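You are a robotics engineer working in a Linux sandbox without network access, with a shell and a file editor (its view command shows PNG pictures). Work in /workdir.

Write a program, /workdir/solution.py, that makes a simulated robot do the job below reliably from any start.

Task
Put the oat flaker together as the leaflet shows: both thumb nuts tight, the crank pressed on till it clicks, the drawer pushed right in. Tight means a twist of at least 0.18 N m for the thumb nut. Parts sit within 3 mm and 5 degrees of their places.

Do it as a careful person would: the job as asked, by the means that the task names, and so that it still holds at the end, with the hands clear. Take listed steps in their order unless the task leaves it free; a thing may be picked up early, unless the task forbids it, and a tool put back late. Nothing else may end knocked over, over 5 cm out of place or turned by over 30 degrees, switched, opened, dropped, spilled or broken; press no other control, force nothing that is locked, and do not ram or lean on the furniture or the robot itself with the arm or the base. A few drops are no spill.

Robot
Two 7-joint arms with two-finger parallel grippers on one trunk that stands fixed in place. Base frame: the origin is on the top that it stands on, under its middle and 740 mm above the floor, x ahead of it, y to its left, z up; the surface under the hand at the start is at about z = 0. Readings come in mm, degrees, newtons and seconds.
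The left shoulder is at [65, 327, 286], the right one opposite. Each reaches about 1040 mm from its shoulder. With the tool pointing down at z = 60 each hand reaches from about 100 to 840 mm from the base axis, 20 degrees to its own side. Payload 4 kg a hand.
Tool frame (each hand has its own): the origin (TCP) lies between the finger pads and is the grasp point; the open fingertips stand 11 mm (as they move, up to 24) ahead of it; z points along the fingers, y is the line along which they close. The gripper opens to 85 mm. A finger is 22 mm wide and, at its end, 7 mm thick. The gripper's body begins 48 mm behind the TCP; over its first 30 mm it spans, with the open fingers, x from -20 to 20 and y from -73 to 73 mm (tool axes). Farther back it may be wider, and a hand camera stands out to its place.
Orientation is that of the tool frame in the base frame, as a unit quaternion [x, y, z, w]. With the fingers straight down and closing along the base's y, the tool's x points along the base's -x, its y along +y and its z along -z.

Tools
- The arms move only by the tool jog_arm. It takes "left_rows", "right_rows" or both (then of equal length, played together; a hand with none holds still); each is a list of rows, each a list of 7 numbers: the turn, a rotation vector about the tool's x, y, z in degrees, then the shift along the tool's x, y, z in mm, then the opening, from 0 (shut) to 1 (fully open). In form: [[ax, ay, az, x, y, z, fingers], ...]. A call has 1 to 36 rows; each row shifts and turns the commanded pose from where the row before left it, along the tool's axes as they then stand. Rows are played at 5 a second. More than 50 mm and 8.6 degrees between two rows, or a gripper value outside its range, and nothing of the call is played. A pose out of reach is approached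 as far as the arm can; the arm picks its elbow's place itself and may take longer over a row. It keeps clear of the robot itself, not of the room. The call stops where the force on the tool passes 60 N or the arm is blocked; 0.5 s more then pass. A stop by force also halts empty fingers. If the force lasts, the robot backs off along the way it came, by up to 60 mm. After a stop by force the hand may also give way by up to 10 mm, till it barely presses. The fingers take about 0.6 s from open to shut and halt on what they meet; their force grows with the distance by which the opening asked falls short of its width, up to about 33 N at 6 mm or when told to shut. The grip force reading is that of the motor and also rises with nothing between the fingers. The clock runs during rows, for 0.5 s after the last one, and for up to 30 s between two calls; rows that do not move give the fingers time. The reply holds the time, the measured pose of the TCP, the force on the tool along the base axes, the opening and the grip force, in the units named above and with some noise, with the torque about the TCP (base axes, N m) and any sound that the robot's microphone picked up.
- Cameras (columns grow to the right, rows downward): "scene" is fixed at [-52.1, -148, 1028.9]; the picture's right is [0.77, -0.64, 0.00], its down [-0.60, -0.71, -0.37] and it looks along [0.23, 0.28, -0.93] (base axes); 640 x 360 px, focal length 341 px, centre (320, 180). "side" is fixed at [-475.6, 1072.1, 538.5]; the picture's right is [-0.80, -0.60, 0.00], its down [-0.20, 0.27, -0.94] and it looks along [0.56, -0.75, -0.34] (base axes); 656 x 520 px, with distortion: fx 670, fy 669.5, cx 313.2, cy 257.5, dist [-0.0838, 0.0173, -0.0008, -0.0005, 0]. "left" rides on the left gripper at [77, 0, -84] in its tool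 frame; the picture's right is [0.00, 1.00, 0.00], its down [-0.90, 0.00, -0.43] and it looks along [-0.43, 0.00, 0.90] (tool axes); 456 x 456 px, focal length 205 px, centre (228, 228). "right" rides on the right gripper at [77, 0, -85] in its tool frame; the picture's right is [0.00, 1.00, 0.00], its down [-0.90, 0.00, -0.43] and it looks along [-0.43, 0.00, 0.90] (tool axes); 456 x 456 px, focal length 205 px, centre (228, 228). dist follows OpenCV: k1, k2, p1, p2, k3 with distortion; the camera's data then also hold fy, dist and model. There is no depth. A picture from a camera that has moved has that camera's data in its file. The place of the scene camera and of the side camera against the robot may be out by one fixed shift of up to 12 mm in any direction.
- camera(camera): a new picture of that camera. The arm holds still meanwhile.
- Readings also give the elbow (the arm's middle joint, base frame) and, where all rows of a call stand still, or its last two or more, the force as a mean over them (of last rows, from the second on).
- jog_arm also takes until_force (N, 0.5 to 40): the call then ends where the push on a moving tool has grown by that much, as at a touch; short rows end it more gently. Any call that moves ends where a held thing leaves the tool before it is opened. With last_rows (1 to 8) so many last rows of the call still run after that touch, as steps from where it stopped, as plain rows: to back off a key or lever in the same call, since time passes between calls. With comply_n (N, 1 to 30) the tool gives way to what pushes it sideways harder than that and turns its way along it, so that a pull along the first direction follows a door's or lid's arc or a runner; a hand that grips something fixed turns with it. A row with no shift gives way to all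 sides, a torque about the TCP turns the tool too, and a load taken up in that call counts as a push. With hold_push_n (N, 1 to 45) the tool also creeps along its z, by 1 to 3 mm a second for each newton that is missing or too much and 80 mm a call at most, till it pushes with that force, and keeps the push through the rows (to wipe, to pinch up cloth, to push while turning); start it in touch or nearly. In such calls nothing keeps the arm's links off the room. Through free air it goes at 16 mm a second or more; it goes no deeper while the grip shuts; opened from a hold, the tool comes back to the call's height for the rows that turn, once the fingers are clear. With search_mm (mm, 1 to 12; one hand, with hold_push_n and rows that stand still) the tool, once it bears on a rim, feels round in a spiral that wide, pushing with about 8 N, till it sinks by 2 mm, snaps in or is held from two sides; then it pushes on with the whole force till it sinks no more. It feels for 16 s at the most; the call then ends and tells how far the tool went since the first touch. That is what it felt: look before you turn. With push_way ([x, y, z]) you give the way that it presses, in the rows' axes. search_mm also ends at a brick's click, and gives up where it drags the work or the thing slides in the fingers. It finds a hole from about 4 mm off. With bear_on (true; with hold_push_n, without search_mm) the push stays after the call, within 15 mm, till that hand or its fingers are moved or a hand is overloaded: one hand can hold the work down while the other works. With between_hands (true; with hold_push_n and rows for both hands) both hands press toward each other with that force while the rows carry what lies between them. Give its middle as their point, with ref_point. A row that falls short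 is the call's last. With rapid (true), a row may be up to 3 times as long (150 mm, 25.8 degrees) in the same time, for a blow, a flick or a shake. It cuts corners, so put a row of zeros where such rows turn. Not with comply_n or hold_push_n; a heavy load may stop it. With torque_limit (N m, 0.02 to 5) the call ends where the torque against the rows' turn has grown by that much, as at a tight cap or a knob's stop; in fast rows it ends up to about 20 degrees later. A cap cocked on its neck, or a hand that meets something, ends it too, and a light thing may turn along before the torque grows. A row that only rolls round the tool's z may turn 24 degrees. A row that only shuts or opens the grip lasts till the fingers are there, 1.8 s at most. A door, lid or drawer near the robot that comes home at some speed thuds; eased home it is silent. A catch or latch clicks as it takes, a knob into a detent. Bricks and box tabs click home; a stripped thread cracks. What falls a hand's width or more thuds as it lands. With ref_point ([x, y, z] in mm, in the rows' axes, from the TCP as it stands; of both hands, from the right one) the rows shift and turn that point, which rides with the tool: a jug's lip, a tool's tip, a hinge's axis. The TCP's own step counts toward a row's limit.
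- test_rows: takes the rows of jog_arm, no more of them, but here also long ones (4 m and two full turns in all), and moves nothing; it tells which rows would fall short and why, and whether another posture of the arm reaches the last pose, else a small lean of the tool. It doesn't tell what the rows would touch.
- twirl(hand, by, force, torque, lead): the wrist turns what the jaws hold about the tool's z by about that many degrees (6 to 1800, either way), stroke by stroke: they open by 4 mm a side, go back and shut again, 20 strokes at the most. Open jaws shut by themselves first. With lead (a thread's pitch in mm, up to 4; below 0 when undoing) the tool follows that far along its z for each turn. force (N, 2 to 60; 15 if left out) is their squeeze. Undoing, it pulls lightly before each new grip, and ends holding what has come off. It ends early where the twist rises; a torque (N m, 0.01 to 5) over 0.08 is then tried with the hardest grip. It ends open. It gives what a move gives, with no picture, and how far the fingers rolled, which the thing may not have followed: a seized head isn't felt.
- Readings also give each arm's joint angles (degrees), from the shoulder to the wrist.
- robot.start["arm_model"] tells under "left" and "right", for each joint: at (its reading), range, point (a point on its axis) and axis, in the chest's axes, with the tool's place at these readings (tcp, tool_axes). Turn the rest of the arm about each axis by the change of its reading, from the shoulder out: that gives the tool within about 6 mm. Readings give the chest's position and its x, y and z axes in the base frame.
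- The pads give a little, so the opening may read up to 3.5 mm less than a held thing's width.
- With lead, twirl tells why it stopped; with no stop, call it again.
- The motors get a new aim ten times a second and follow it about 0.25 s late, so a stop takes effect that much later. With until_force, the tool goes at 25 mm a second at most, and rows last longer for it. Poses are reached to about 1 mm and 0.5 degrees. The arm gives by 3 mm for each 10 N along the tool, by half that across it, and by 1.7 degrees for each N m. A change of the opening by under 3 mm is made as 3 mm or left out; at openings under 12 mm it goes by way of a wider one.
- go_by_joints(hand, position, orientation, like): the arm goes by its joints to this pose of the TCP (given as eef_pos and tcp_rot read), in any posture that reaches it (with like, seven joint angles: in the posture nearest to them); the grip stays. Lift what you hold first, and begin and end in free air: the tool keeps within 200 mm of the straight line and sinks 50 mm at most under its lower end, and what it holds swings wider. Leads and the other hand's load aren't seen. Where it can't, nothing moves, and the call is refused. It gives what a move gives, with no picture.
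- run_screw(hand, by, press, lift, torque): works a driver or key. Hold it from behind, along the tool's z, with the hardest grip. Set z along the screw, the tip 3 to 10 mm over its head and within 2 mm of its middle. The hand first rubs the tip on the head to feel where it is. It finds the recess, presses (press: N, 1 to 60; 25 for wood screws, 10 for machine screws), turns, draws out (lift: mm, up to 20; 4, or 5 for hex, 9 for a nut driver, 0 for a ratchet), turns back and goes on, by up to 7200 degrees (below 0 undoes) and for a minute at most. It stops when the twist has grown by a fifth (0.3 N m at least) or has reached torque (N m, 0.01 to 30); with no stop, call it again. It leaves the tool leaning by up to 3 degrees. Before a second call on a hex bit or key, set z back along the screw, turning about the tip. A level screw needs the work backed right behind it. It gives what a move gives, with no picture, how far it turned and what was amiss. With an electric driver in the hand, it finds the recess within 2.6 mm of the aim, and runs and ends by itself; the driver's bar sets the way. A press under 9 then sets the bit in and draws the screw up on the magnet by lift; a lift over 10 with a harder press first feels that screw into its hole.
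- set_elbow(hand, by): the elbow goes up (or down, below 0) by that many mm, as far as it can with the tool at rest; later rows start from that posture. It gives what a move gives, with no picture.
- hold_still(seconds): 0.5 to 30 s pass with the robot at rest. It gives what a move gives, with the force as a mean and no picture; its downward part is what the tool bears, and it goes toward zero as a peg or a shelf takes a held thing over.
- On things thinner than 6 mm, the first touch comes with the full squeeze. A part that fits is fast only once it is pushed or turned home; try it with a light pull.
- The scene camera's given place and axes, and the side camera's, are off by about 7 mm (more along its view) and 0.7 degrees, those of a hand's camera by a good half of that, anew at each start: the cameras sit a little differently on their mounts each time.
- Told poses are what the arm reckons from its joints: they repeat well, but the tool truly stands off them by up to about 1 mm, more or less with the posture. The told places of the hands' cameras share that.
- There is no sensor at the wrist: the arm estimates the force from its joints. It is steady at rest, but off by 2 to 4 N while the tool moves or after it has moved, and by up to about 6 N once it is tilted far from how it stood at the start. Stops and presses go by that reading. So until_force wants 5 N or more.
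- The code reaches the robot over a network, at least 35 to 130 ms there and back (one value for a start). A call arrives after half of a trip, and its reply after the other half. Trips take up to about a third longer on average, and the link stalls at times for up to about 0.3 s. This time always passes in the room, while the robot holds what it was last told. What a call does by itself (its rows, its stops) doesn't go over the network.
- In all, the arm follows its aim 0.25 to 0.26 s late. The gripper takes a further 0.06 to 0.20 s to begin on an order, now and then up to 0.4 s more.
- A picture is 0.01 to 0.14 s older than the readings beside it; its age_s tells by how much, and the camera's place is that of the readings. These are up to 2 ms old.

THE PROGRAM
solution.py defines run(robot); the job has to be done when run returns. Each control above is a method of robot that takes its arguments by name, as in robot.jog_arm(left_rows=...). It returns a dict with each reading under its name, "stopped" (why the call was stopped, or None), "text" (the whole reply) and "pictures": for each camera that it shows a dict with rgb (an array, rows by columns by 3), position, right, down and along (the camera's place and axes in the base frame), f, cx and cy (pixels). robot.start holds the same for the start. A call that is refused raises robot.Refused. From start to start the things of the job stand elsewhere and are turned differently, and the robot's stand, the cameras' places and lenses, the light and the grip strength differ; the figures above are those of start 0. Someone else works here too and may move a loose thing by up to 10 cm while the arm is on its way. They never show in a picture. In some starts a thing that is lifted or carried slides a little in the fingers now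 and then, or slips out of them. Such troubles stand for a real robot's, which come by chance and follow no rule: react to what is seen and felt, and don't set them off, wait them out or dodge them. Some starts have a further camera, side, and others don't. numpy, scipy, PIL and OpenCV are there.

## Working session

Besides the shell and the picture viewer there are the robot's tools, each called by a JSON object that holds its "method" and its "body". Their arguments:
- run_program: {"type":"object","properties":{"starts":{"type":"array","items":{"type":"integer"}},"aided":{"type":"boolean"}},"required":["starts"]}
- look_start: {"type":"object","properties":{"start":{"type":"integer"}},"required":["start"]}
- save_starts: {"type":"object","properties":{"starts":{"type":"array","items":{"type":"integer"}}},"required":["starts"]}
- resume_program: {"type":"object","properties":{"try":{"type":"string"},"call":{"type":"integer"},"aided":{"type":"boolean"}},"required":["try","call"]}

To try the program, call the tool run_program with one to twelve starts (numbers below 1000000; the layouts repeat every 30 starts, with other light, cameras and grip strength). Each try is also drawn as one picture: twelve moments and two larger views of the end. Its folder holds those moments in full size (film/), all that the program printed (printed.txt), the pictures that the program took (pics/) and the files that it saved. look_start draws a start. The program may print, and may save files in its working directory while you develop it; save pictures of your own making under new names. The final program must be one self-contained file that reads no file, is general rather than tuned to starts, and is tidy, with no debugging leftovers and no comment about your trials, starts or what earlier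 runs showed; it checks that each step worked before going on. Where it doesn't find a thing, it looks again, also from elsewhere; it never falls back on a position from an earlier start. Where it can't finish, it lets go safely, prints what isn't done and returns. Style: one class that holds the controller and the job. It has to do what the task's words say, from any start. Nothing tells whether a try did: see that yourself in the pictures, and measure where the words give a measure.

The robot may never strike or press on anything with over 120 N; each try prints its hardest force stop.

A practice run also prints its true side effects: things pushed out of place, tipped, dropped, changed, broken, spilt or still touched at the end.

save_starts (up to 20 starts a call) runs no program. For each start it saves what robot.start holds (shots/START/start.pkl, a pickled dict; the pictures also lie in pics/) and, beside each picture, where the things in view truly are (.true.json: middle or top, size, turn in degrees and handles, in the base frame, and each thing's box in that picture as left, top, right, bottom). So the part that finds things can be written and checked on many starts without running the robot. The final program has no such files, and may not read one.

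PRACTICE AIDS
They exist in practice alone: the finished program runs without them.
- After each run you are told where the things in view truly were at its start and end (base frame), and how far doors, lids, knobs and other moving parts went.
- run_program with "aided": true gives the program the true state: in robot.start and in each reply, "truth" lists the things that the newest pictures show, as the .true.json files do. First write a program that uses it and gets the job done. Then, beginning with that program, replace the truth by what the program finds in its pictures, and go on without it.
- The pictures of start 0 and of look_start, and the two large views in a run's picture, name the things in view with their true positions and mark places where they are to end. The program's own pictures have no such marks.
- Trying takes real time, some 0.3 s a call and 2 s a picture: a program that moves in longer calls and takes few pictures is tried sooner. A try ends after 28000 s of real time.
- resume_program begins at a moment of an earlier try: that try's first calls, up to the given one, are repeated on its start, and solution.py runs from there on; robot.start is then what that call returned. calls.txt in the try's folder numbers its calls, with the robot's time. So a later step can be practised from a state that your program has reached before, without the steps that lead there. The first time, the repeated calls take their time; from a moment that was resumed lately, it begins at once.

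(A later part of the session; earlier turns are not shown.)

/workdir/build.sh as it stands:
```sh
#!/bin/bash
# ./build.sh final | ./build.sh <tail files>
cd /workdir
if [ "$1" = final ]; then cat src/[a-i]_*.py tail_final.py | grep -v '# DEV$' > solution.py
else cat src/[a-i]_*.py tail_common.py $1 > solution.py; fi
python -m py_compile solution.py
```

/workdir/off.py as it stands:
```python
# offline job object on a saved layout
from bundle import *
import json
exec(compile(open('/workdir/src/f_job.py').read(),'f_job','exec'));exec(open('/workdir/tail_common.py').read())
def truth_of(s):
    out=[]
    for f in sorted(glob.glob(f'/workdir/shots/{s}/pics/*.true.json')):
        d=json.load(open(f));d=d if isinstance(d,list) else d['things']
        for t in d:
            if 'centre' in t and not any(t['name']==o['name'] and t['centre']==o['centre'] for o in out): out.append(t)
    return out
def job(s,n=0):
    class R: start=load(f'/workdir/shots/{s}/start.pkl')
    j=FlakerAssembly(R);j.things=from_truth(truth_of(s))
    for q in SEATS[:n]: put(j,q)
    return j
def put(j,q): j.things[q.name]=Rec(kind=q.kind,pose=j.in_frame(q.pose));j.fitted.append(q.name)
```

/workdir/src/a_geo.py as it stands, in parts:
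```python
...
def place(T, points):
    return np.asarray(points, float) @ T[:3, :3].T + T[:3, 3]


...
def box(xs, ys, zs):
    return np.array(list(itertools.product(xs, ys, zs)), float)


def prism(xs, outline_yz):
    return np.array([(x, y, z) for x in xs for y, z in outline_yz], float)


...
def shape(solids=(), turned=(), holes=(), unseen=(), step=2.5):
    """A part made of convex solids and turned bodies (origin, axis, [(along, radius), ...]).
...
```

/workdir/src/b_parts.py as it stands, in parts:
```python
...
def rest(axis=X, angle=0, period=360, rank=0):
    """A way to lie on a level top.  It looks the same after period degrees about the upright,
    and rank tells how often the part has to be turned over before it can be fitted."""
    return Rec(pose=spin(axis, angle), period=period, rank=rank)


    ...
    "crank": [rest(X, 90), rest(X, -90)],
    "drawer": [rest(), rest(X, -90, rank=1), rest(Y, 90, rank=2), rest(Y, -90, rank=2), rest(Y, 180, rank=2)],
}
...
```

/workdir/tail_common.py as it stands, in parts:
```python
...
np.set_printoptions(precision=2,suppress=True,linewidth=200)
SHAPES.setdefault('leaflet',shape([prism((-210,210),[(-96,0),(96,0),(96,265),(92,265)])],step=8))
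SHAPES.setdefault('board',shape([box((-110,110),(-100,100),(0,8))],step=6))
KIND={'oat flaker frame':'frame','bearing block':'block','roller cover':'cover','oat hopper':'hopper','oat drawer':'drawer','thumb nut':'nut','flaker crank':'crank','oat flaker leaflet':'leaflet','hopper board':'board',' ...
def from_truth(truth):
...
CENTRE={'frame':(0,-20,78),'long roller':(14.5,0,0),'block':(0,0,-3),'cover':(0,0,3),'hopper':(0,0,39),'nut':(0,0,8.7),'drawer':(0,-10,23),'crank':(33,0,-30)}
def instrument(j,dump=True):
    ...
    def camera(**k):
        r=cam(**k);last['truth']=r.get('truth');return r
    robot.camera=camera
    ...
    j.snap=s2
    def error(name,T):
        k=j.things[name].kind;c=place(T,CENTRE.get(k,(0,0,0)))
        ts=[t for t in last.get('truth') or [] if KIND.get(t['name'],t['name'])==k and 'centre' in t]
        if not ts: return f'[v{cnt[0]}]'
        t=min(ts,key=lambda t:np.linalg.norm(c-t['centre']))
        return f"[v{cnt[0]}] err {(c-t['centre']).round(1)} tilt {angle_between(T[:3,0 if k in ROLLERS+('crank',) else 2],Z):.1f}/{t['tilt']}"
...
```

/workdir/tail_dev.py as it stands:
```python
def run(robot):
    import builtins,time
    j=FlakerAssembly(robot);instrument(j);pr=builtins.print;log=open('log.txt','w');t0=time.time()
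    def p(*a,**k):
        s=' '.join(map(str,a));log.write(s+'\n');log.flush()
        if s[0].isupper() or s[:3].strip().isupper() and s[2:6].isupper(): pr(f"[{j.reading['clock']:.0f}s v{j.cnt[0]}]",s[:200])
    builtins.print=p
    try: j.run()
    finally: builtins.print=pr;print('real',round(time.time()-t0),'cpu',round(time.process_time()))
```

```bash
cd /workdir && cat src/h_plan.py src/i_work.py; cat t4.py bundle.py dev.py
```

```text
    # ------------------------------------------------------------ choosing a grasp

    def in_frame(self, T):
        return self.things["frame"].pose @ T

    def way(self, seat):
        return self.things["frame"].pose[:3, :3] @ seat.way

    def plan(self, name, goals, approach, most_lean):
        """The best hand and grasp for bringing a part to one of the goals (pose, cost), or None.

        approach holds the shifts from a goal that the hand passes on its way in.
        """
        thing = self.things[name]
        pairs = []
        for grasp in grasps(thing.kind, thing.pose):
            grasp.relative = inv(thing.pose) @ grasp.tool
            for goal, cost in goals:
                tool = goal @ grasp.relative
                lean = angle_between(tool[:3, 2], -Z)
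                if lean <= most_lean:
                    pairs.append((cost + grasp.cost + (lean / 30) ** 2, grasp, goal, tool))
        known, best = {}, None

        def effort(hand, T):
            key = hand, (T[:3] * (9, 9, 9, 0.2)).round().astype(int).tobytes()
            if key not in known:
                known[key] = self.posture(hand, T)
            return known[key]

        for base_cost, grasp, goal, tool in sorted(pairs, key=lambda pair: pair[0]):
            if best and base_cost > best.cost:
                break
            for hand in HANDS:
                stops = grasp.tool, shifted(grasp.tool, 110 * Z), shifted(tool, approach[0]), shifted(tool, approach[-1])
                if not all(effort(hand, T) for T in stops):
                    continue
                take, put = effort(hand, stops[0]), effort(hand, stops[2])
                across = max(0, -self.arms[hand].side * grasp.tool[1, 3]) / 120
                cost = base_cost + take.cost + put.cost + across + abs(take.joints - put.joints).max() / 150
                cost += sum(3.0 for h, T in self.failed_grasps if h == hand and max(apart(T, grasp.tool)) < 12)
                if best and cost > best.cost:
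                    continue
                if grasp.opening is None:
                    grasp.opening = self.approach_opening(name, grasp)
                if grasp.opening and self.hand_room([shifted(tool, by) for by in approach], grasp.width + 5, (name,)) > 0.8:
                    best = Rec(cost=cost, hand=hand, grasp=grasp, goal=goal)
        return best

    def approach_opening(self, name, grasp):
        """The widest useful opening with which the hand gets down to a grasp, or 0."""
        if self.hand_room([grasp.tool], grasp.width, (name,)) > 0.8:
            for spare in (22, 15, 9):
                opening = min(grasp.width + spare, FULL_OPENING)
                if self.hand_room([shifted(grasp.tool, d * Z) for d in (0, 15, 35)], opening) > 1.5:
                    return opening
        return 0

    def plan_fitting(self, seat):
        goals = [(self.in_frame(seat.pose @ S), cost) for S, cost in variants(seat.kind)]
        approach = [-d * self.way(seat) for d in np.linspace(seat.short, seat.depth + 20, 4)]
        return self.plan(seat.name, goals, approach, seat.lean)

    def free_spots(self, name):
        """Bare places on the table, between the known things, where a part can be set down."""
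        def distance(points, spot):
            return -cv2.pointPolygonTest(cv2.convexHull(points[:, :2].astype(np.float32)), tuple(spot[:2]), True)

        outlines = [corners(t.kind, t.pose) for t in self.others(name)]
        table = np.vstack([c[c[:, 2] < 10] for c in outlines] + [arm.shoulder for arm in self.arms.values()])
        size = radius(KINDS[name])
        spots, scores = grid(range(200, 520, 20), range(-460, 461, 20), [0]), []
        for spot in spots:
            spare = min(distance(c, spot) - min(c[:, 2].max(), 120) / 4 for c in outlines) - size
            usable = spare > 10 and distance(table, spot) < -size / 2
            scores.append(min(spare, 70) / 30 - np.linalg.norm(spot - (340, 0, 0)) / 100 if usable else -np.inf)
        return peaks(spots, np.array(scores), 3, 90)

    def plan_detour(self, seat):
        """The best way to set a part down so that it can be taken again more handily, or None."""
        thing = self.things[seat.name]
        lies = RESTS[thing.kind]
        now = max(lies, key=lambda lie: lie.pose[2, :3] @ thing.pose[2, :3])
        lie = next(lie for lie in lies if lie.rank == max(now.rank - 1, 0))
        start, goals = thing.pose, []
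        for spot, yaw in itertools.product(self.free_spots(seat.name), range(0, 360, 30)):
            thing.pose = resting(thing.kind, lie, spot, yaw)
            if yaw < lie.period or lie.period > 1:
                onward = Rec(cost=0) if lie.rank else self.plan_fitting(seat)
            if onward:
                goals.append((thing.pose, onward.cost))
        thing.pose = start
        return self.plan(seat.name, goals, [d * Z for d in (0, 15, 50)], 61)

    # ------------------------------------------------------------ picking and placing

    def pick(self, name, option):
        hand, grasp = option.hand, option.grasp
        arm, thing = self.use(hand), self.things[name]
        self.failed_grasps.append((hand, grasp.tool))
        self.open_wide(hand)
        rise = 35 + np.ptp(corners(thing.kind, thing.pose)[:, 2]) / 2
        self.travel(hand, shifted(grasp.tool, (rise + 40) * Z))
        views = [self.snap(hand)]
        self.feel_to(hand, shifted(grasp.tool, rise * Z))
        views.append(self.snap(hand))
        planned = thing.pose
        self.see_lying(name, views)
        if thing.kind in ("nut", "hopper"):
            thing.pose = thing.pose @ spin(Z, rotvec((inv(thing.pose) @ planned)[:3, :3])[2])
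        tool = thing.pose @ grasp.relative
        arm.opening = grasp.opening
        self.follow(hand, between(arm.aim, shifted(tool, rise * Z), 5, 3) + [shifted(tool, rise * Z)] * 2)
        self.feel_to(hand, tool)
        self.set_fingers(hand, 0)
        print("picked", name, hand, "lean", grasp.lean, "width", self.width(hand), self.joints(hand))  # DEV
        if abs(self.width(hand) + 1 - grasp.width) > 3.5:
            self.set_fingers(hand, grasp.opening)
            raise Trouble(f"the fingers missed the {name}")
        self.failed_grasps.pop()
        arm.held = Rec(name=name, grip=inv(self.tool(hand)) @ thing.pose, width=self.width(hand), lay=thing.pose)
        arm.held.grip[1, 3] = inv(grasp.relative)[1, 3]
        points = place(thing.pose, SHAPES[thing.kind].points)
        lift = next((h for h in range(16, 64, 6) if self.room(points + h * Z, (name,)) > 4), 64)
        self.glide(hand, shifted(arm.aim, lift * Z), 6)

    def feel_to(self, hand, goal, step=5.0):
        """Moves slowly along a way that ought to be free."""
        stopped = self.glide(hand, goal, step, until_force=10)
        if stopped and apart(self.tool(hand), goal)[0] > 3:
            raise Trouble(f"the {hand} hand met something")

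    def release(self, hand, spare=7):
        arm = self.arms[hand]
        width, arm.held = arm.held.width, None
        self.set_fingers(hand, width + spare)
        self.glide(hand, shifted(arm.aim, 45 * Z), 10)

    def set_down(self, hand, goal):
        """Lays the held part on the table."""
        arm = self.arms[hand]
        self.travel(hand, shifted(goal @ inv(arm.held.grip), 25 * Z))
        self.see_held(hand, self.snap(hand))
        tool = goal @ inv(arm.held.grip)
        self.feel_to(hand, shifted(tool, 12 * Z))
        self.glide(hand, shifted(tool, -2 * Z), 2, until_force=6)
        self.release(hand, 12)

    def put_away(self, hand):
        """Lays the held part down on a bare place, the same way up as it lay before."""
        held = self.arms[hand].held
        lie, options = Rec(pose=pose(R=held.lay[:3, :3])), [(20.0, held.lay)]
        for spot, yaw in itertools.product(self.free_spots(held.name), range(0, 360, 30)):
            goal = resting(KINDS[held.name], lie, spot, yaw)
            tool = goal @ inv(held.grip)
            plan = self.posture(hand, tool)
            if plan and self.hand_room([tool], held.width + 12, (held.name,)) > -2:
                options.append((plan.cost + abs(plan.joints - self.joints(hand)).max() / 40, goal))
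        self.set_down(hand, min(options, key=lambda option: option[0])[1])

    def line_up(self, hand, seat, variant):
        """Holds the part just off its seat and corrects its place by sight; returns the seated tool pose."""
        arm = self.arms[hand]

        def hover(distance, rise=0):
            return shifted(self.in_frame(variant) @ inv(arm.held.grip), rise * Z - (seat.depth + distance) * self.way(seat))

        rise = 15 * seat.way[1]
        if apart(arm.aim, hover(15))[0] > 12 or apart(arm.aim, hover(15))[1] > 8:
            self.travel(hand, hover(15, rise))
        for look in range(5):
            view = self.snap(hand)
            slid = self.see_held(hand, view)
            if not self.see_frame([view]):
                self.find_frame_again(hand)
                self.travel(hand, hover(15, rise))
                continue
            self.feel_to(hand, hover(6))
            if look and not slid:
                break
        return hover(-seat.depth)

    def left_to_go(self, hand, tool, way):
        return (tool - self.tool(hand))[:3, 3] @ way

    def insert(self, hand, seat, variant):
        """Brings the held part into its seat, looking again after each miss."""
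        arm = self.arms[hand]
        for aside in (0, 0, 1.2, -1.2):
            tool = self.line_up(hand, seat, variant)
            way = self.way(seat)
            tool = shifted(tool, aside * unit(np.cross(way, tool[:3, 1] if seat.way[2] or seat.way[0] else Z)))
            beyond = -seat.short if seat.kind in ("long roller", "drawer") else 3
            enough = seat.short + min(3.5, 0.5 * (seat.depth - seat.short))
            self.glide(hand, shifted(tool, -self.left_to_go(hand, tool, way) * way), 3)
            stopped = self.glide(hand, shifted(tool, beyond * way), 2.5, until_force=7)
            print("  insert left", round(self.left_to_go(hand, tool, way), 1), "off", gap(tool, self.tool(hand))[:3], self.force(hand), bool(stopped))  # DEV
            if self.left_to_go(hand, tool, way) > enough and seat.feel:
                self.follow(hand, [arm.aim] * 3, hold_push_n=7, search_mm=seat.feel, push_way=(way @ arm.aim[:3, :3]).tolist())
                print("  search:", self.reading["stopped"], gap(tool, self.tool(hand)), self.force(hand))  # DEV
            if self.left_to_go(hand, tool, way) < enough:
                return
            self.glide(hand, shifted(arm.aim, (self.left_to_go(hand, tool, way) - seat.depth - 8) * way), 4)
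        raise Trouble(f"the {seat.name} does not go in")

    def bring(self, seat):
        """Takes a part to its seat, setting it down to grip it anew where that is needed."""
        for _ in range(4):
            option = self.plan_fitting(seat)
            detour = self.plan_detour(seat) if option is None or option.cost > 6 else None
            print("== plan", seat.name, [o and (o.hand, round(float(o.cost), 1), o.grasp.lean) for o in (option, detour)], self.reading["clock"])  # DEV
            if detour and (option is None or detour.cost + 2 < option.cost):
                self.pick(seat.name, detour)
                self.set_down(detour.hand, detour.goal)
            elif option:
                variant = inv(self.things["frame"].pose) @ option.goal
                self.pick(seat.name, option)
                self.insert(option.hand, seat, variant)
                self.fitted.append(seat.name)
                return self.release(option.hand)
            else:
                break
        raise Trouble(f"there is no way to take hold of the {seat.name}")

    # ------------------------------------------------------------ driving parts home

    def screw_down(self, seat, short):
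        """Turns a nut that sits on its stud until it is tight, and tries it once more."""
        def grip(yaw, above):
            height = seat.pose[2, 3] + above + 4.5 + fingertip(27)
            return pose(np.r_[self.things[seat.name].pose[:2, 3], height], turn(Z, yaw) @ POINTING_DOWN)

        plans = [(self.posture(hand, grip(yaw, 0)), hand, yaw) for hand in HANDS for yaw in range(0, 360, 30)]
        plans = [(plan.cost + (hand != self.hand) + abs(plan.joints[6]) / 200, hand, yaw) for plan, hand, yaw in plans if plan]
        if not plans:
            raise Trouble(f"the {seat.name} is out of reach")
        _, hand, yaw = min(plans)
        arm = self.use(hand)
        self.travel(hand, grip(yaw, 45))
        short = self.inspect(seat, short)
        rolled, tight = 0.0, False
        for _ in range(12):
            arm.opening = 40
            self.feel_to(hand, grip(heading(-arm.aim[:3, 0]), max(short - PITCH * rolled / 360, 0)))
            stopped = self.call("twirl", hand=hand, by=720, lead=PITCH, torque=NUT_TORQUE)
            arm.aim, arm.opening = self.tool(hand), self.width(hand)
            rolled += self.reading["fingers rolled"]
            print("  twirl", stopped, rolled, self.joints(hand))  # DEV
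            if stopped and "torque asked for" not in stopped:
                raise Trouble(stopped)
            if stopped and tight and self.reading["fingers rolled"] < 20:
                return self.feel_to(hand, shifted(arm.aim, 40 * Z))
            tight = bool(stopped)
        raise Trouble(f"the {seat.name} does not get tight")

    def plan_push(self, hand, point, way, run=0.0):
        """The cost and the pose in which the edge of the shut fingertips ends a level push at a point."""
        aside = np.cross(Z, way)
        options = [(np.inf, None)]
        for lean, swing, facing in itertools.product((15, 25, 35, 45, 55, 65), (0, -20, 20, -40, 40), (1, -1)):
            R = turn(way, swing) @ turn(aside, -lean) @ np.c_[facing * way, -facing * aside, -Z]
            T = pose(point - R @ (11 * facing, 0, fingertip(0)), R)
            plans = [self.posture(hand, shifted(T, by)) for by in (8 * way, -(run + 15) * way, 90 * Z - (run + 15) * way)]
            if all(plans) and self.hand_room([shifted(T, -d * way) for d in (9, 25, run + 15)], 0, ("drawer",) * (run > 0)) > 5:
                options.append((max(plan.cost for plan in plans[:2]) + ((lean - 45) / 25) ** 2 + (swing / 25) ** 2, T))
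        return min(options, key=lambda option: option[0])

    def ready_to_push(self, hand, T, back):
        """Brings the shut fingers to a place some way back from where the push ends."""
        if T is None:
            raise Trouble(f"the {hand} hand has no room to push")
        self.set_fingers(hand, 0)
        self.travel(hand, shifted(T, back))

    def move_both(self, goals):
        stopped = self.call("jog_arm", **{hand + "_rows": self.rows(hand, [goal] * 3) for hand, goal in goals.items()})
        for hand, goal in goals.items():
            self.arms[hand].aim = self.tool(hand) if stopped else goal
        return stopped

    def press_crank(self, seat, short):
        """Presses the hub onto the shaft until it clicks, while the left hand backs the frame."""
        ways = {"left": -self.way(seat), "right": self.way(seat)}
        points = {"left": place(self.things["frame"].pose, (-57, -SLOT_Y, AXLE_HEIGHT)),
                  "right": place(self.things["crank"].pose, (22, 0, 0))}
        touch = {hand: self.plan_push(hand, points[hand], ways[hand])[1] for hand in HANDS}
        for hand in (self.hand, self.other(self.hand)):
            self.ready_to_push(hand, touch[hand], -12 * ways[hand])
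        for hand in HANDS:
            self.feel_to(hand, shifted(touch[hand], -3 * ways[hand]))
        idle = {hand: self.force(hand) for hand in HANDS}
        depth, clicked = dict.fromkeys(HANDS, -3.0), False
        while not clicked and depth["right"] < short + 25:
            push = {hand: (idle[hand] - self.force(hand)) @ ways[hand] for hand in HANDS}
            print("  press", np.array([[depth[h], push[h], -self.left_to_go(h, touch[h], ways[h])] for h in HANDS]).ravel())  # DEV
            if max(push.values()) > 52:
                break
            depth["right"] += 1.5
            if self.left_to_go("left", touch["left"], ways["left"]) > 0:
                depth["left"] += 1.5
            if self.move_both({hand: shifted(touch[hand], depth[hand] * ways[hand]) for hand in HANDS}):
                break
            clicked = bool(self.sound())
        for share in (0.75, 0.5, 0.25, 0):
            self.move_both({hand: shifted(touch[hand], (share * (depth[hand] + 12) - 12) * ways[hand]) for hand in HANDS})
        if not clicked:
            raise Trouble("the crank did not click")

    def push_drawer(self, seat, short):
        """Pushes the drawer in by its knob until it meets the back wall."""
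        way, knob = self.way(seat), place(self.in_frame(seat.pose), (0, -67.2, 27.5))
        options = {hand: self.plan_push(hand, knob, way, max(short, 1)) for hand in HANDS}
        hand = min(HANDS, key=lambda hand: options[hand][0] + (hand != self.hand))
        home = options[hand][1]
        arm = self.use(hand)
        self.ready_to_push(hand, home, -(short + 12) * way)
        stopped = self.glide(hand, shifted(home, -5 * way), 4, until_force=12)
        print("  drawer", stopped, self.left_to_go(hand, home, way), self.force(hand))  # DEV
        stopped = self.glide(hand, shifted(home, 3 * way), 1, until_force=6)
        print("  drawer", stopped, self.left_to_go(hand, home, way), self.force(hand))  # DEV
        self.glide(hand, shifted(arm.aim, -15 * way), 5)

    # ------------------------------------------------------------ the job

    def clear_hands(self):
        """Lays down whatever is held and lifts the empty hands off the work."""
        self.call("hold_still", seconds=1.5)
        for hand, arm in self.arms.items():
            self.check_grip(hand)
            if arm.held:
                self.put_away(hand)
            if not arm.parked and arm.aim[2, 3] < 240:
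                self.glide(hand, shifted(arm.aim, 60 * Z), 10, until_force=15)

    def fit_part(self, seat):
        """One go at getting a part home."""
        if seat.name not in self.fitted:
            self.bring(seat)
        drive = {"nut": self.screw_down, "crank": self.press_crank, "drawer": self.push_drawer}.get(seat.kind)
        if drive:
            drive(seat, self.inspect(seat, seat.short))
        if self.inspect(seat) > TOLERANCE:
            if not drive:
                self.fitted.remove(seat.name)
            raise Trouble(f"the {seat.name} is not fully home")

    def complete(self, seat):
        """Gets a part home, taking stock and going at it again after each setback."""
        self.failed_grasps = []
        for self.setbacks in range(8):
            try:
                if self.setbacks:
                    self.clear_hands()
                if seat.name not in self.fitted and (self.setbacks or seat.name not in self.things):
                    self.seek(seat)
                return self.fit_part(seat)
            except Trouble as trouble:
                print(f"Setback with the {seat.name}: {trouble}")
        raise Trouble(f"the {seat.name} could not be fitted")

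    def prepare(self):
        for round_number in range(3):
            try:
                return self.get_bearings(round_number)
            except Trouble as trouble:
                print(f"Looking again: {trouble}")
        raise Trouble("the frame could not be found")

    def withdraw(self):
        """Leaves both hands empty and clear of the work, as far as that can be done."""
        for step in (self.clear_hands, self.clear_hands, lambda: self.park(self.hand), lambda: self.park(self.other(self.hand))):
            try:
                step()
            except Trouble as trouble:
                print(f"While withdrawing: {trouble}")

    def run(self):
        to_do = list(SEATS)
        try:
            self.prepare()
            while to_do:
                self.complete(to_do[0])
                del to_do[0]
            print("The oat flaker is assembled.")
        except Trouble as trouble:
            print(f"Stopped because {trouble}. Not done: {', '.join(seat.name for seat in to_do)}.")
        self.withdraw()


from off import *
import builtins
for s in map(int,sys.argv[1:]):
    j=job(s);out=[];t0=time.time()
    for q in SEATS:
        if q.name not in j.things: out.append('?');put(j,q);continue
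        txt=''
        for k in range(4):
            o=j.plan_fitting(q);d=j.plan_detour(q) if o is None or o.cost>6 else None
            if d and (o is None or d.cost+2<o.cost): txt+=f'[{d.hand[0]}{d.cost:.1f}/{d.grasp.lean}@{d.goal[0,3]:.0f},{d.goal[1,3]:.0f}]';j.things[q.name].pose=d.goal
            else: break
        if txt or o is None or o.cost>4.5: out.append(q.name+':'+txt+('NONE' if o is None else f'{o.hand[0]}{o.cost:.1f}/{o.grasp.lean}'))
        put(j,q)
    F=j.things['frame'].pose
    for h,p,w,run in(('left',(-57,-18.5,100),X,0),('right',(88,-18.5,100),-X,0),('left',(0,-69.7,41.5),Y,52),('right',(0,-69.7,41.5),Y,52)):
        c,T=j.plan_push(h,place(F,p),F[:3,:3]@w,run);out.append('NO' if T is None else f'{c:.1f}')
    print(s,' '.join(out),f'{time.time()-t0:.0f}s',flush=True)
from dev import *
import inspect
def lv(f):
    d=load(f);v=Rec(**d['view']);v.image=v.image.astype(np.float32);v.field=None
    th={n:Rec(**t) for n,t in d['things'].items() if t['kind'] in SHAPES}
    if d.get('held'): th[d['held']['name']].pose=v.tool@d['held']['grip']
    return v,th,d
def defaults(f): return {k:p.default for k,p in inspect.signature(f).parameters.items()}
def bundle(make,par,groups,fixed=(),reaches=(2,1.5,1.5,1.2,1,1),sig=1.0):
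    """groups: Rec(views,T,spread,axes,which)"""
    names=[k for k in par if k not in fixed];p0=dict(par);par=dict(par);n=len(names)
    for reach in reaches:
        N=np.eye(n)/sig**2;b=np.array([p0[k]-par[k] for k in names])/sig**2;sc=[]
        forms={}
        for g in groups:
            if g.which not in forms: forms[g.which]=[make(which=g.which,**par)]+[make(which=g.which,**{**par,k:par[k]+0.1}) for k in names]
            F=forms[g.which]
            r=fit(F[0],g.T,g.views,g.spread,(reach,reach),g.others,g.axes);g.T=r.pose;sc.append(r.score)
            A=[];O=[];W=[]
            for v in g.views:
                P,uv,nr=edges_in_view(F[0],g.T,v,g.others)
                if len(P)<5: continue
                off,st,sl=edge_terms(F[0],g.T,v,reach,g.others);J=[]
                for f in F[1:]:
                    P2,t2=outline(f,place(inv(g.T),v.pose[:3,3]));P2=place(g.T,P2)
                    d=np.linalg.norm(P[:,None]-P2[None],axis=2);i=d.argmin(1)
                    j=((project(v,P2[i])[0]-uv)*nr).sum(1)/0.1;j[d.min(1)>0.35]=0;J.append(j)
                A.append(np.c_[np.array(J).T,sl]);O.append(off);W.append(weights(off,st,reach))
            A=np.vstack(A);O=np.concatenate(O);W=np.concatenate(W)/(0.4*reach)**2/len(g.views)**.5/3
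            H=A.T*W@A;r=A.T*W@O
            fr=np.kron(np.eye(2),g.axes);H[n:,n:]+=fr@np.diag(np.asarray(g.spread,float)**-2)@fr.T
            K=H[:n,n:]@np.linalg.inv(H[n:,n:]);N+=H[:n,:n]-K@H[n:,:n];b+=r[:n]-K@r[n:]
        st=np.linalg.solve(N,b)
        for k,s in zip(names,st): par[k]+=s
    sd=np.sqrt(np.diag(np.linalg.inv(N)))
    print({k:f'{par[k]:.2f}+-{s:.2f}' for k,s in zip(names,sd)},'score',np.round(sc,2),np.mean(sc).round(3))
    return par
def group(files,name,spread=(3,3,1,.5,.5,3),which=0):
    L=[lv(f) for f in files];th=L[-1][1];T=th[name].pose
    oth=[(SHAPES[t.kind],t.pose,0.3) for n,t in th.items() if n!=name and np.linalg.norm((t.pose-T)[:2,3])<190]
    held=L[0][2].get('held')
    if held: spread=(2,.5,2,.7,3,.7)
    return Rec(views=[l[0] for l in L],T=T,T0=T,spread=spread,axes=L[0][0].tool[:3,:3] if held else np.eye(3),others=oth,which=which,held=held)
import sys,glob,pickle,time
for f in sorted(glob.glob('/workdir/src/[a-e]_*.py')): exec(compile(open(f).read(),f,'exec'))
from mont import mont
np.set_printoptions(precision=2,suppress=True,linewidth=170)
def load(f): return pickle.load(open(f,'rb'))
_free=np.ones((456,456),np.uint8)
for sg in(1,-1):
    cv2.fillPoly(_free,[np.array([(228+sg*x,y) for x,y in[(62,255),(105,255),(135,300),(240,325),(240,460),(0,460),(0,350),(62,330)]],np.int32)],0)
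_free[:3]=0;_free[:,:3]=0;_free[:,-3:]=0
def mkview(p,d=np.zeros(6)):
    if isinstance(p,str):p=load(p)
    R=Rotation.from_matrix(np.array([p['right'],p['down'],p['along']]).T).as_matrix()
    told=pose(p['position'],R)
    return Rec(image=p['rgb'].astype(np.float32),told=told,pose=told@nudged(np.eye(4),d),f=p['f'],centre=np.array([p['cx']-.5,p['cy']-.5]),free=_free>0,blockers=[])
def draw(view,items,s=3,pad=25,gain=1.0,size=None,flip=True):
    im=np.clip(view.image[:,:,::-1]*gain,0,255).astype(np.uint8)
    im=cv2.resize(im,None,fx=s,fy=s,interpolation=cv2.INTER_CUBIC);U=[]
    for k,(form,T) in enumerate(items):
        P,uv,n=edges_in_view(form,T,view,[(f2,T2,0.3) for j,(f2,T2) in enumerate(items) if j!=k]);U.append(uv)
        for u in (uv+.5)*s-.5: cv2.circle(im,tuple(int(round(x*8)) for x in u),6,(0,255,0),-1,cv2.LINE_AA,3)
    U=np.vstack(U)
    if len(U) and pad is not None:
        a=np.maximum(U.min(0)-pad,0).astype(int)*s;b=(U.max(0)+pad).astype(int)*s
        im=im[a[1]:b[1],a[0]:b[0]]
    if flip: im=np.ascontiguousarray(im[::-1,::-1])
    if size: k=size/max(im.shape[:2]);im=cv2.resize(im,None,fx=k,fy=k,interpolation=cv2.INTER_AREA)
    return im
```

```bash
cd /workdir && python - <<'E'
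s=open('tail_common.py').read()
s=s.replace("""    def error(name,T):
        k=j.things[name].kind;c=place(T,CENTRE.get(k,(0,0,0)))""","""    def error(k,T):
        c=place(T,CENTRE.get(k,(0,0,0)))""")
s=s.replace("""        r=cam(**k);last['truth']=r.get('truth');return r""","""        r=cam(**k);new=r.get('truth') or []
        old=[t for t in last.get('truth') or [] if 'centre' in t and not any(t['name']==n['name'] and (t['name'] not in('thumb nut','bearing block') or np.linalg.norm(np.subtract(t['centre'],n['centre']))<3) for n in new if 'centre' in n)]
        old=[t for t in old if sum(n['name']==t['name'] for n in new)<2]
        last['truth']=new+old;return r""")
s=s.replace("SHAPES.setdefault('leaflet',shape([prism((-210,210),[(-96,0),(96,0),(96,265),(92,265)])],step=8))\nSHAPES.setdefault('board',shape([box((-110,110),(-100,100),(0,8))],step=6))\n","")
open('tail_common.py','w').write(s)
s=open('off.py').read()
s=s.replace("exec(compile(open('/workdir/src/f_job.py').read(),'f_job','exec'))","exec(compile(''.join(open(f).read() for f in sorted(glob.glob('/workdir/src/[f-i]_*.py'))),'f_job','exec'))")
open('off.py','w').write(s)
s=open('src/b_parts.py').read()
s=s.replace(", rest(Y, -90, rank=2), rest(Y, 180, rank=2)],",", rest(Y, -90, rank=2)],")
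s=s.replace("\n\n\n\n\n# ---","\n\n\n# ---")
open('src/b_parts.py','w').write(s)
E
./build.sh tail_dev.py; export OMP_NUM_THREADS=1; (python t4.py $(seq 0 14) > tmp/o1.txt 2>&1 &  python t4.py $(seq 15 29) > tmp/o2.txt 2>&1; wait); cat tmp/o1.txt tmp/o2.txt
```

```text
0 cover:l5.1/-30 0.4 0.7 3.5 0.3 3s
1 cover:l10.0/-45 left nut:l5.8/0 drawer:[r6.0/-36@429,-205]r0.3/0 0.9 2.1 NO 1.3 7s
2 drawer:[l3.6/10@465,-109]r0.2/0 0.2 1.0 2.8 0.2 4s
3 drawer:[l3.8/10@505,-109]r0.2/0 1.5 0.5 2.2 1.4 5s
4 drawer:[l3.8/10@465,-149]r0.3/0 0.8 1.2 4.3 0.6 4s
5 drawer:[l3.8/10@505,-129]r0.2/0 0.3 1.5 1.8 0.2 5s
6 cover:r4.7/10 0.2 1.0 3.1 0.2 3s
7 drawer:[r2.1/-20@469,-145]r0.2/0 1.0 0.9 1.5 1.1 4s
8 1.0 0.5 1.1 0.9 3s
9 drawer:r5.9/-36 0.3 1.5 2.4 0.2 2s
10 drawer:[l3.9/10@465,-149]r0.3/0 0.4 1.5 3.6 0.3 5s
11 1.2 0.8 2.8 0.5 3s
12 drawer:r4.8/-30 0.3 1.0 2.0 0.3 2s
13 right block:NONE drawer:[l3.1/0@469,-105]r0.2/0 1.0 0.6 1.6 0.8 4s
14 drawer:[l3.9/10@465,-149]r0.3/0 0.2 1.5 2.9 0.2 5s
15 drawer:r5.0/-30 0.3 0.8 2.0 0.3 3s
16 drawer:[l3.9/10@465,-129]r0.2/0 0.8 1.0 3.2 0.4 5s
17 drawer:[l4.1/10@465,-169]r0.2/0 0.9 0.6 1.4 0.6 4s
18 drawer:[l4.9/10@465,-189]r0.3/0 0.7 1.1 3.1 0.8 4s
19 drawer:[r2.9/-20@449,-165]r0.3/0 0.9 1.1 3.6 1.2 5s
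20 long roller:l4.8/-20 drawer:NONE 0.7 0.5 4.2 3.3 5s
21 2.1 0.6 2.4 0.8 3s
22 drawer:NONE 2.9 0.5 4.0 6.9 11s
23 drawer:[r4.1/-30@429,-145]r0.3/0 0.9 1.7 NO 0.9 5s
24 drawer:[l3.4/0@445,-129]r0.2/0 0.2 0.8 2.3 0.3 4s
25 0.8 0.5 2.4 0.4 3s
26 0.2 0.8 4.3 1.2 3s
27 long roller:NONE crank:r4.8/-20 drawer:NONE 0.1 0.2 NO NO 5s
28 drawer:[r4.4/-30@409,-145]r0.2/0 0.3 1.5 2.6 0.2 5s
29 drawer:r4.7/-30 0.6 0.9 2.3 0.3 2s
```

{"method": "run_program", "body": {"starts": [8,3], "aided": true}}

```text
start 8: the program crashed; ended at 1072 s after 387 calls; force stops 0; side effects: flaker crank is still touched; picture: runs/024_start8/film.png
truly, at the start (base frame, mm): oat flaker frame middle [326.0, 68.0, 78.0], turned -81.0 degrees; short roller middle [363.0, 379.0, 28.0], turned -1.0 degrees; long roller middle [303.0, 367.0, 28.0], turned -1.0 degrees; bearing block middle [254.0, 259.0, 23.0], turned -91.0 degrees; bearing block middle [234.0, -52.0, 15.0], turned 104.0 degrees; roller cover middle [242.0, 372.0, 21.0], turned -91.0 degrees; oat hopper middle [444.0, -456.0, 39.0], turned -165.0 degrees; oat drawer middle [248.0, -305.0, 31.0], turned 169.0 degrees; thumb nut middle [264.0, -196.0, 17.0], turned -101.0 degrees; thumb nut middle [323.0, -207.0, 17.0], turned -101.0 degrees; flaker crank middle [347.0, -327.0, 19.0], turned -106.0 degrees; hopper board middle [309.0, -281.0, 9.0], turned -101.0 degrees; oat flaker leaflet middle [546.0, 217.0, 133.0], turned -90.0 degrees
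truly, at the end (base frame, mm): oat flaker frame middle [326.0, 68.0, 78.0], turned -81.0 degrees; short roller middle [364.0, 72.0, 100.0], turned 9.0 degrees; long roller middle [330.0, 54.0, 100.0], turned 9.0 degrees; bearing block middle [339.0, 113.0, 119.0], turned -81.0 degrees; bearing block middle [352.0, 30.0, 119.0], turned 99.0 degrees; roller cover middle [346.0, 70.0, 137.0], turned -81.0 degrees; oat hopper middle [346.0, 70.0, 171.0], turned -156.0 degrees; oat drawer middle [248.0, -305.0, 31.0], turned 169.0 degrees; thumb nut middle [339.0, 112.0, 148.0], turned -104.0 degrees; thumb nut middle [352.0, 29.0, 148.0], turned -78.0 degrees; flaker crank middle [361.0, -89.0, 289.0], turned 15.0 degrees; hopper board middle [309.0, -281.0, 9.0], turned -101.0 degrees; dish cloth middle [148.0, 839.0, 162.0], its own corners [[70.0, 908.0, 161.0], [70.0, 904.0, 163.0], [222.0, 906.0, 162.0], [221.0, 907.0, 161.0]], 52% lying open; arepa press middle [388.0, 872.0, 180.0], turned -89.0 degrees; oat flaker leaflet middle [546.0, 217.0, 133.0], turned -90.0 degrees; arepa press lid middle [558.0, 875.0, 330.0], turned to 110.0 degrees (shut 0.0, open 110.0)
truly, parts that move: arepa press lid turns from 0 (shut) to 110 (open) degrees: 110 at the start, 110 to 110 on the way, 110 at the end
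real 2227 cpu 75
Traceback (most recent call last):
  File "solution.py", line 1810, in run
    try: j.run()
         ~~~~~^^
  File "solution.py", line 1740, in run
    self.complete(to_do[0])
    ~~~~~~~~~~~~~^^^^^^^^^^
  File "solution.py", line 1714, in complete
    return self.fit_part(seat)
           ~~~~~~~~~~~~~^^^^^^
  File "solution.py", line 1696, in fit_part
    self.bring(seat)
    ~~~~~~~~~~^^^^^^
  File "solution.py", line 1576, in bring
    self.insert(option.hand, seat, variant)
    ~~~~~~~~~~~^^^^^^^^^^^^^^^^^^^^^^^^^^^^
  File "solution.py", line 1548, in insert
    tool = self.line_up(hand, seat, variant)
  File "solution.py", line 1533, in line_up
    self.find_frame_again(hand)
    ~~~~~~~~~~~~~~~~~~~~~^^^^^^
  File "solution.py", line 1292, in find_frame_again
    if self.see_frame(views):
       ~~~~~~~~~~~~~~^^^^^^^
  File "solution.py", line 1277, in see_frame
    print("  frame", gap(self.things["frame"].pose, seen.pose), round(seen.score, 2), seen.count)  # DEV
                     ~~~^^^^^^^^^^^^^^^^^^^^^^^^^^^^^^^^^^^^^^
  File "solution.py", line 56, in gap
    return np.r_[B[:3, 3] - A[:3, 3], rotvec(B[:3, :3] @ A[:3, :3].T)]
                                      ~~~~~~^^^^^^^^^^^^^^^^^^^^^^^^^
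  File "solution.py", line 51, in rotvec
    return Rotation.from_matrix(R).as_rotvec(degrees=True)
           ~~~~~~~~~~~~~~~~~~~~^^^
  File "scipy/spatial/transform/_rotation.pyx", line 1143, in scipy.spatial.transform._rotation.Rotation.from_matrix
ValueError: Non-positive determinant (left-handed or null coordinate frame) in rotation matrix 0: [[2.56e+49 3.19e+48 1.28e+48]
 [1.16e+48 1.45e+47 5.82e+46]
 [1.27e+48 1.58e+47 6.35e+46]].

start 3: the program ran to its end; ended at 1250 s after 551 calls; force stops 5, the hardest at 84 N; side effects: none; picture: runs/024_start3/film.png
truly, at the start (base frame, mm): oat flaker frame middle [300.0, 95.0, 78.0], turned -78.0 degrees; short roller middle [339.0, 383.0, 28.0], turned 0.0 degrees; long roller middle [279.0, 368.0, 28.0], turned 0.0 degrees; bearing block middle [233.0, 259.0, 23.0], turned -90.0 degrees; bearing block middle [454.0, 150.0, 15.0], turned -173.0 degrees; roller cover middle [218.0, 372.0, 21.0], turned -90.0 degrees; oat hopper middle [407.0, -40.0, 39.0], turned 121.0 degrees; oat drawer middle [269.0, -362.0, 31.0], turned -177.0 degrees; thumb nut middle [258.0, -253.0, 17.0], turned -87.0 degrees; thumb nut middle [318.0, -250.0, 17.0], turned -87.0 degrees; flaker crank middle [370.0, -360.0, 19.0], turned -92.0 degrees; oat flaker leaflet middle [587.0, 282.0, 133.0], turned -89.0 degrees; hopper board middle [322.0, -325.0, 9.0], turned -87.0 degrees; roller board middle [280.0, 338.0, 16.0], turned -90.0 degrees
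truly, at the end (base frame, mm): oat flaker frame middle [300.0, 95.0, 78.0], turned -78.0 degrees; short roller middle [338.0, 101.0, 100.0], turned 12.0 degrees; long roller middle [304.0, 80.0, 100.0], turned 12.0 degrees; bearing block middle [310.0, 140.0, 119.0], turned -78.0 degrees; bearing block middle [328.0, 58.0, 119.0], turned 102.0 degrees; roller cover middle [320.0, 98.0, 137.0], turned -78.0 degrees; oat hopper middle [324.0, -134.0, 26.0], turned -80.0 degrees; oat drawer middle [269.0, -362.0, 31.0], turned -177.0 degrees; thumb nut middle [328.0, 58.0, 148.0], turned -59.0 degrees; thumb nut middle [311.0, 140.0, 148.0], turned -94.0 degrees; flaker crank middle [370.0, -360.0, 19.0], turned -92.0 degrees
[920s v81] Setback with the hopper: the hopper is not fully home
[959s v87] Setback with the hopper: stopped in row 5 (left hand): the force on the tool passed its limit at 73 N (the readings are from after the stop); the commanded pose is now the measured one
[1018s v94] Setback with the hopper: stopped in row 18 (right hand): the force on the tool passed its limit at 84 N (the readings are from after the stop); the commanded pose is now the measured one
[1067s v101] Setback with the hopper: stopped in row 17 (right hand): the force on the tool passed its limit at 80 N (the readings are from after the stop); the commanded pose is now the measured one
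[1119s v108] Setback with the hopper: stopped in row 18 (right hand): the force on the tool passed its limit at 81 N (the readings are from after the stop); the commanded pose is now the measured one
[1168s v115] Setback with the hopper: stopped in row 18 (right hand): the force on the tool passed its limit at 73 N (the readings are from after the stop); the commanded pose is now the measured one
[1220s v122] Setback with the hopper: the right hand fell short of a pose
[1226s v122] Setback with the hopper: the right hand fell short of a pose
[1226s v122] Stopped because the hopper could not be fitted. Not done: hopper, crank, drawer.
real 2615 cpu 103
```

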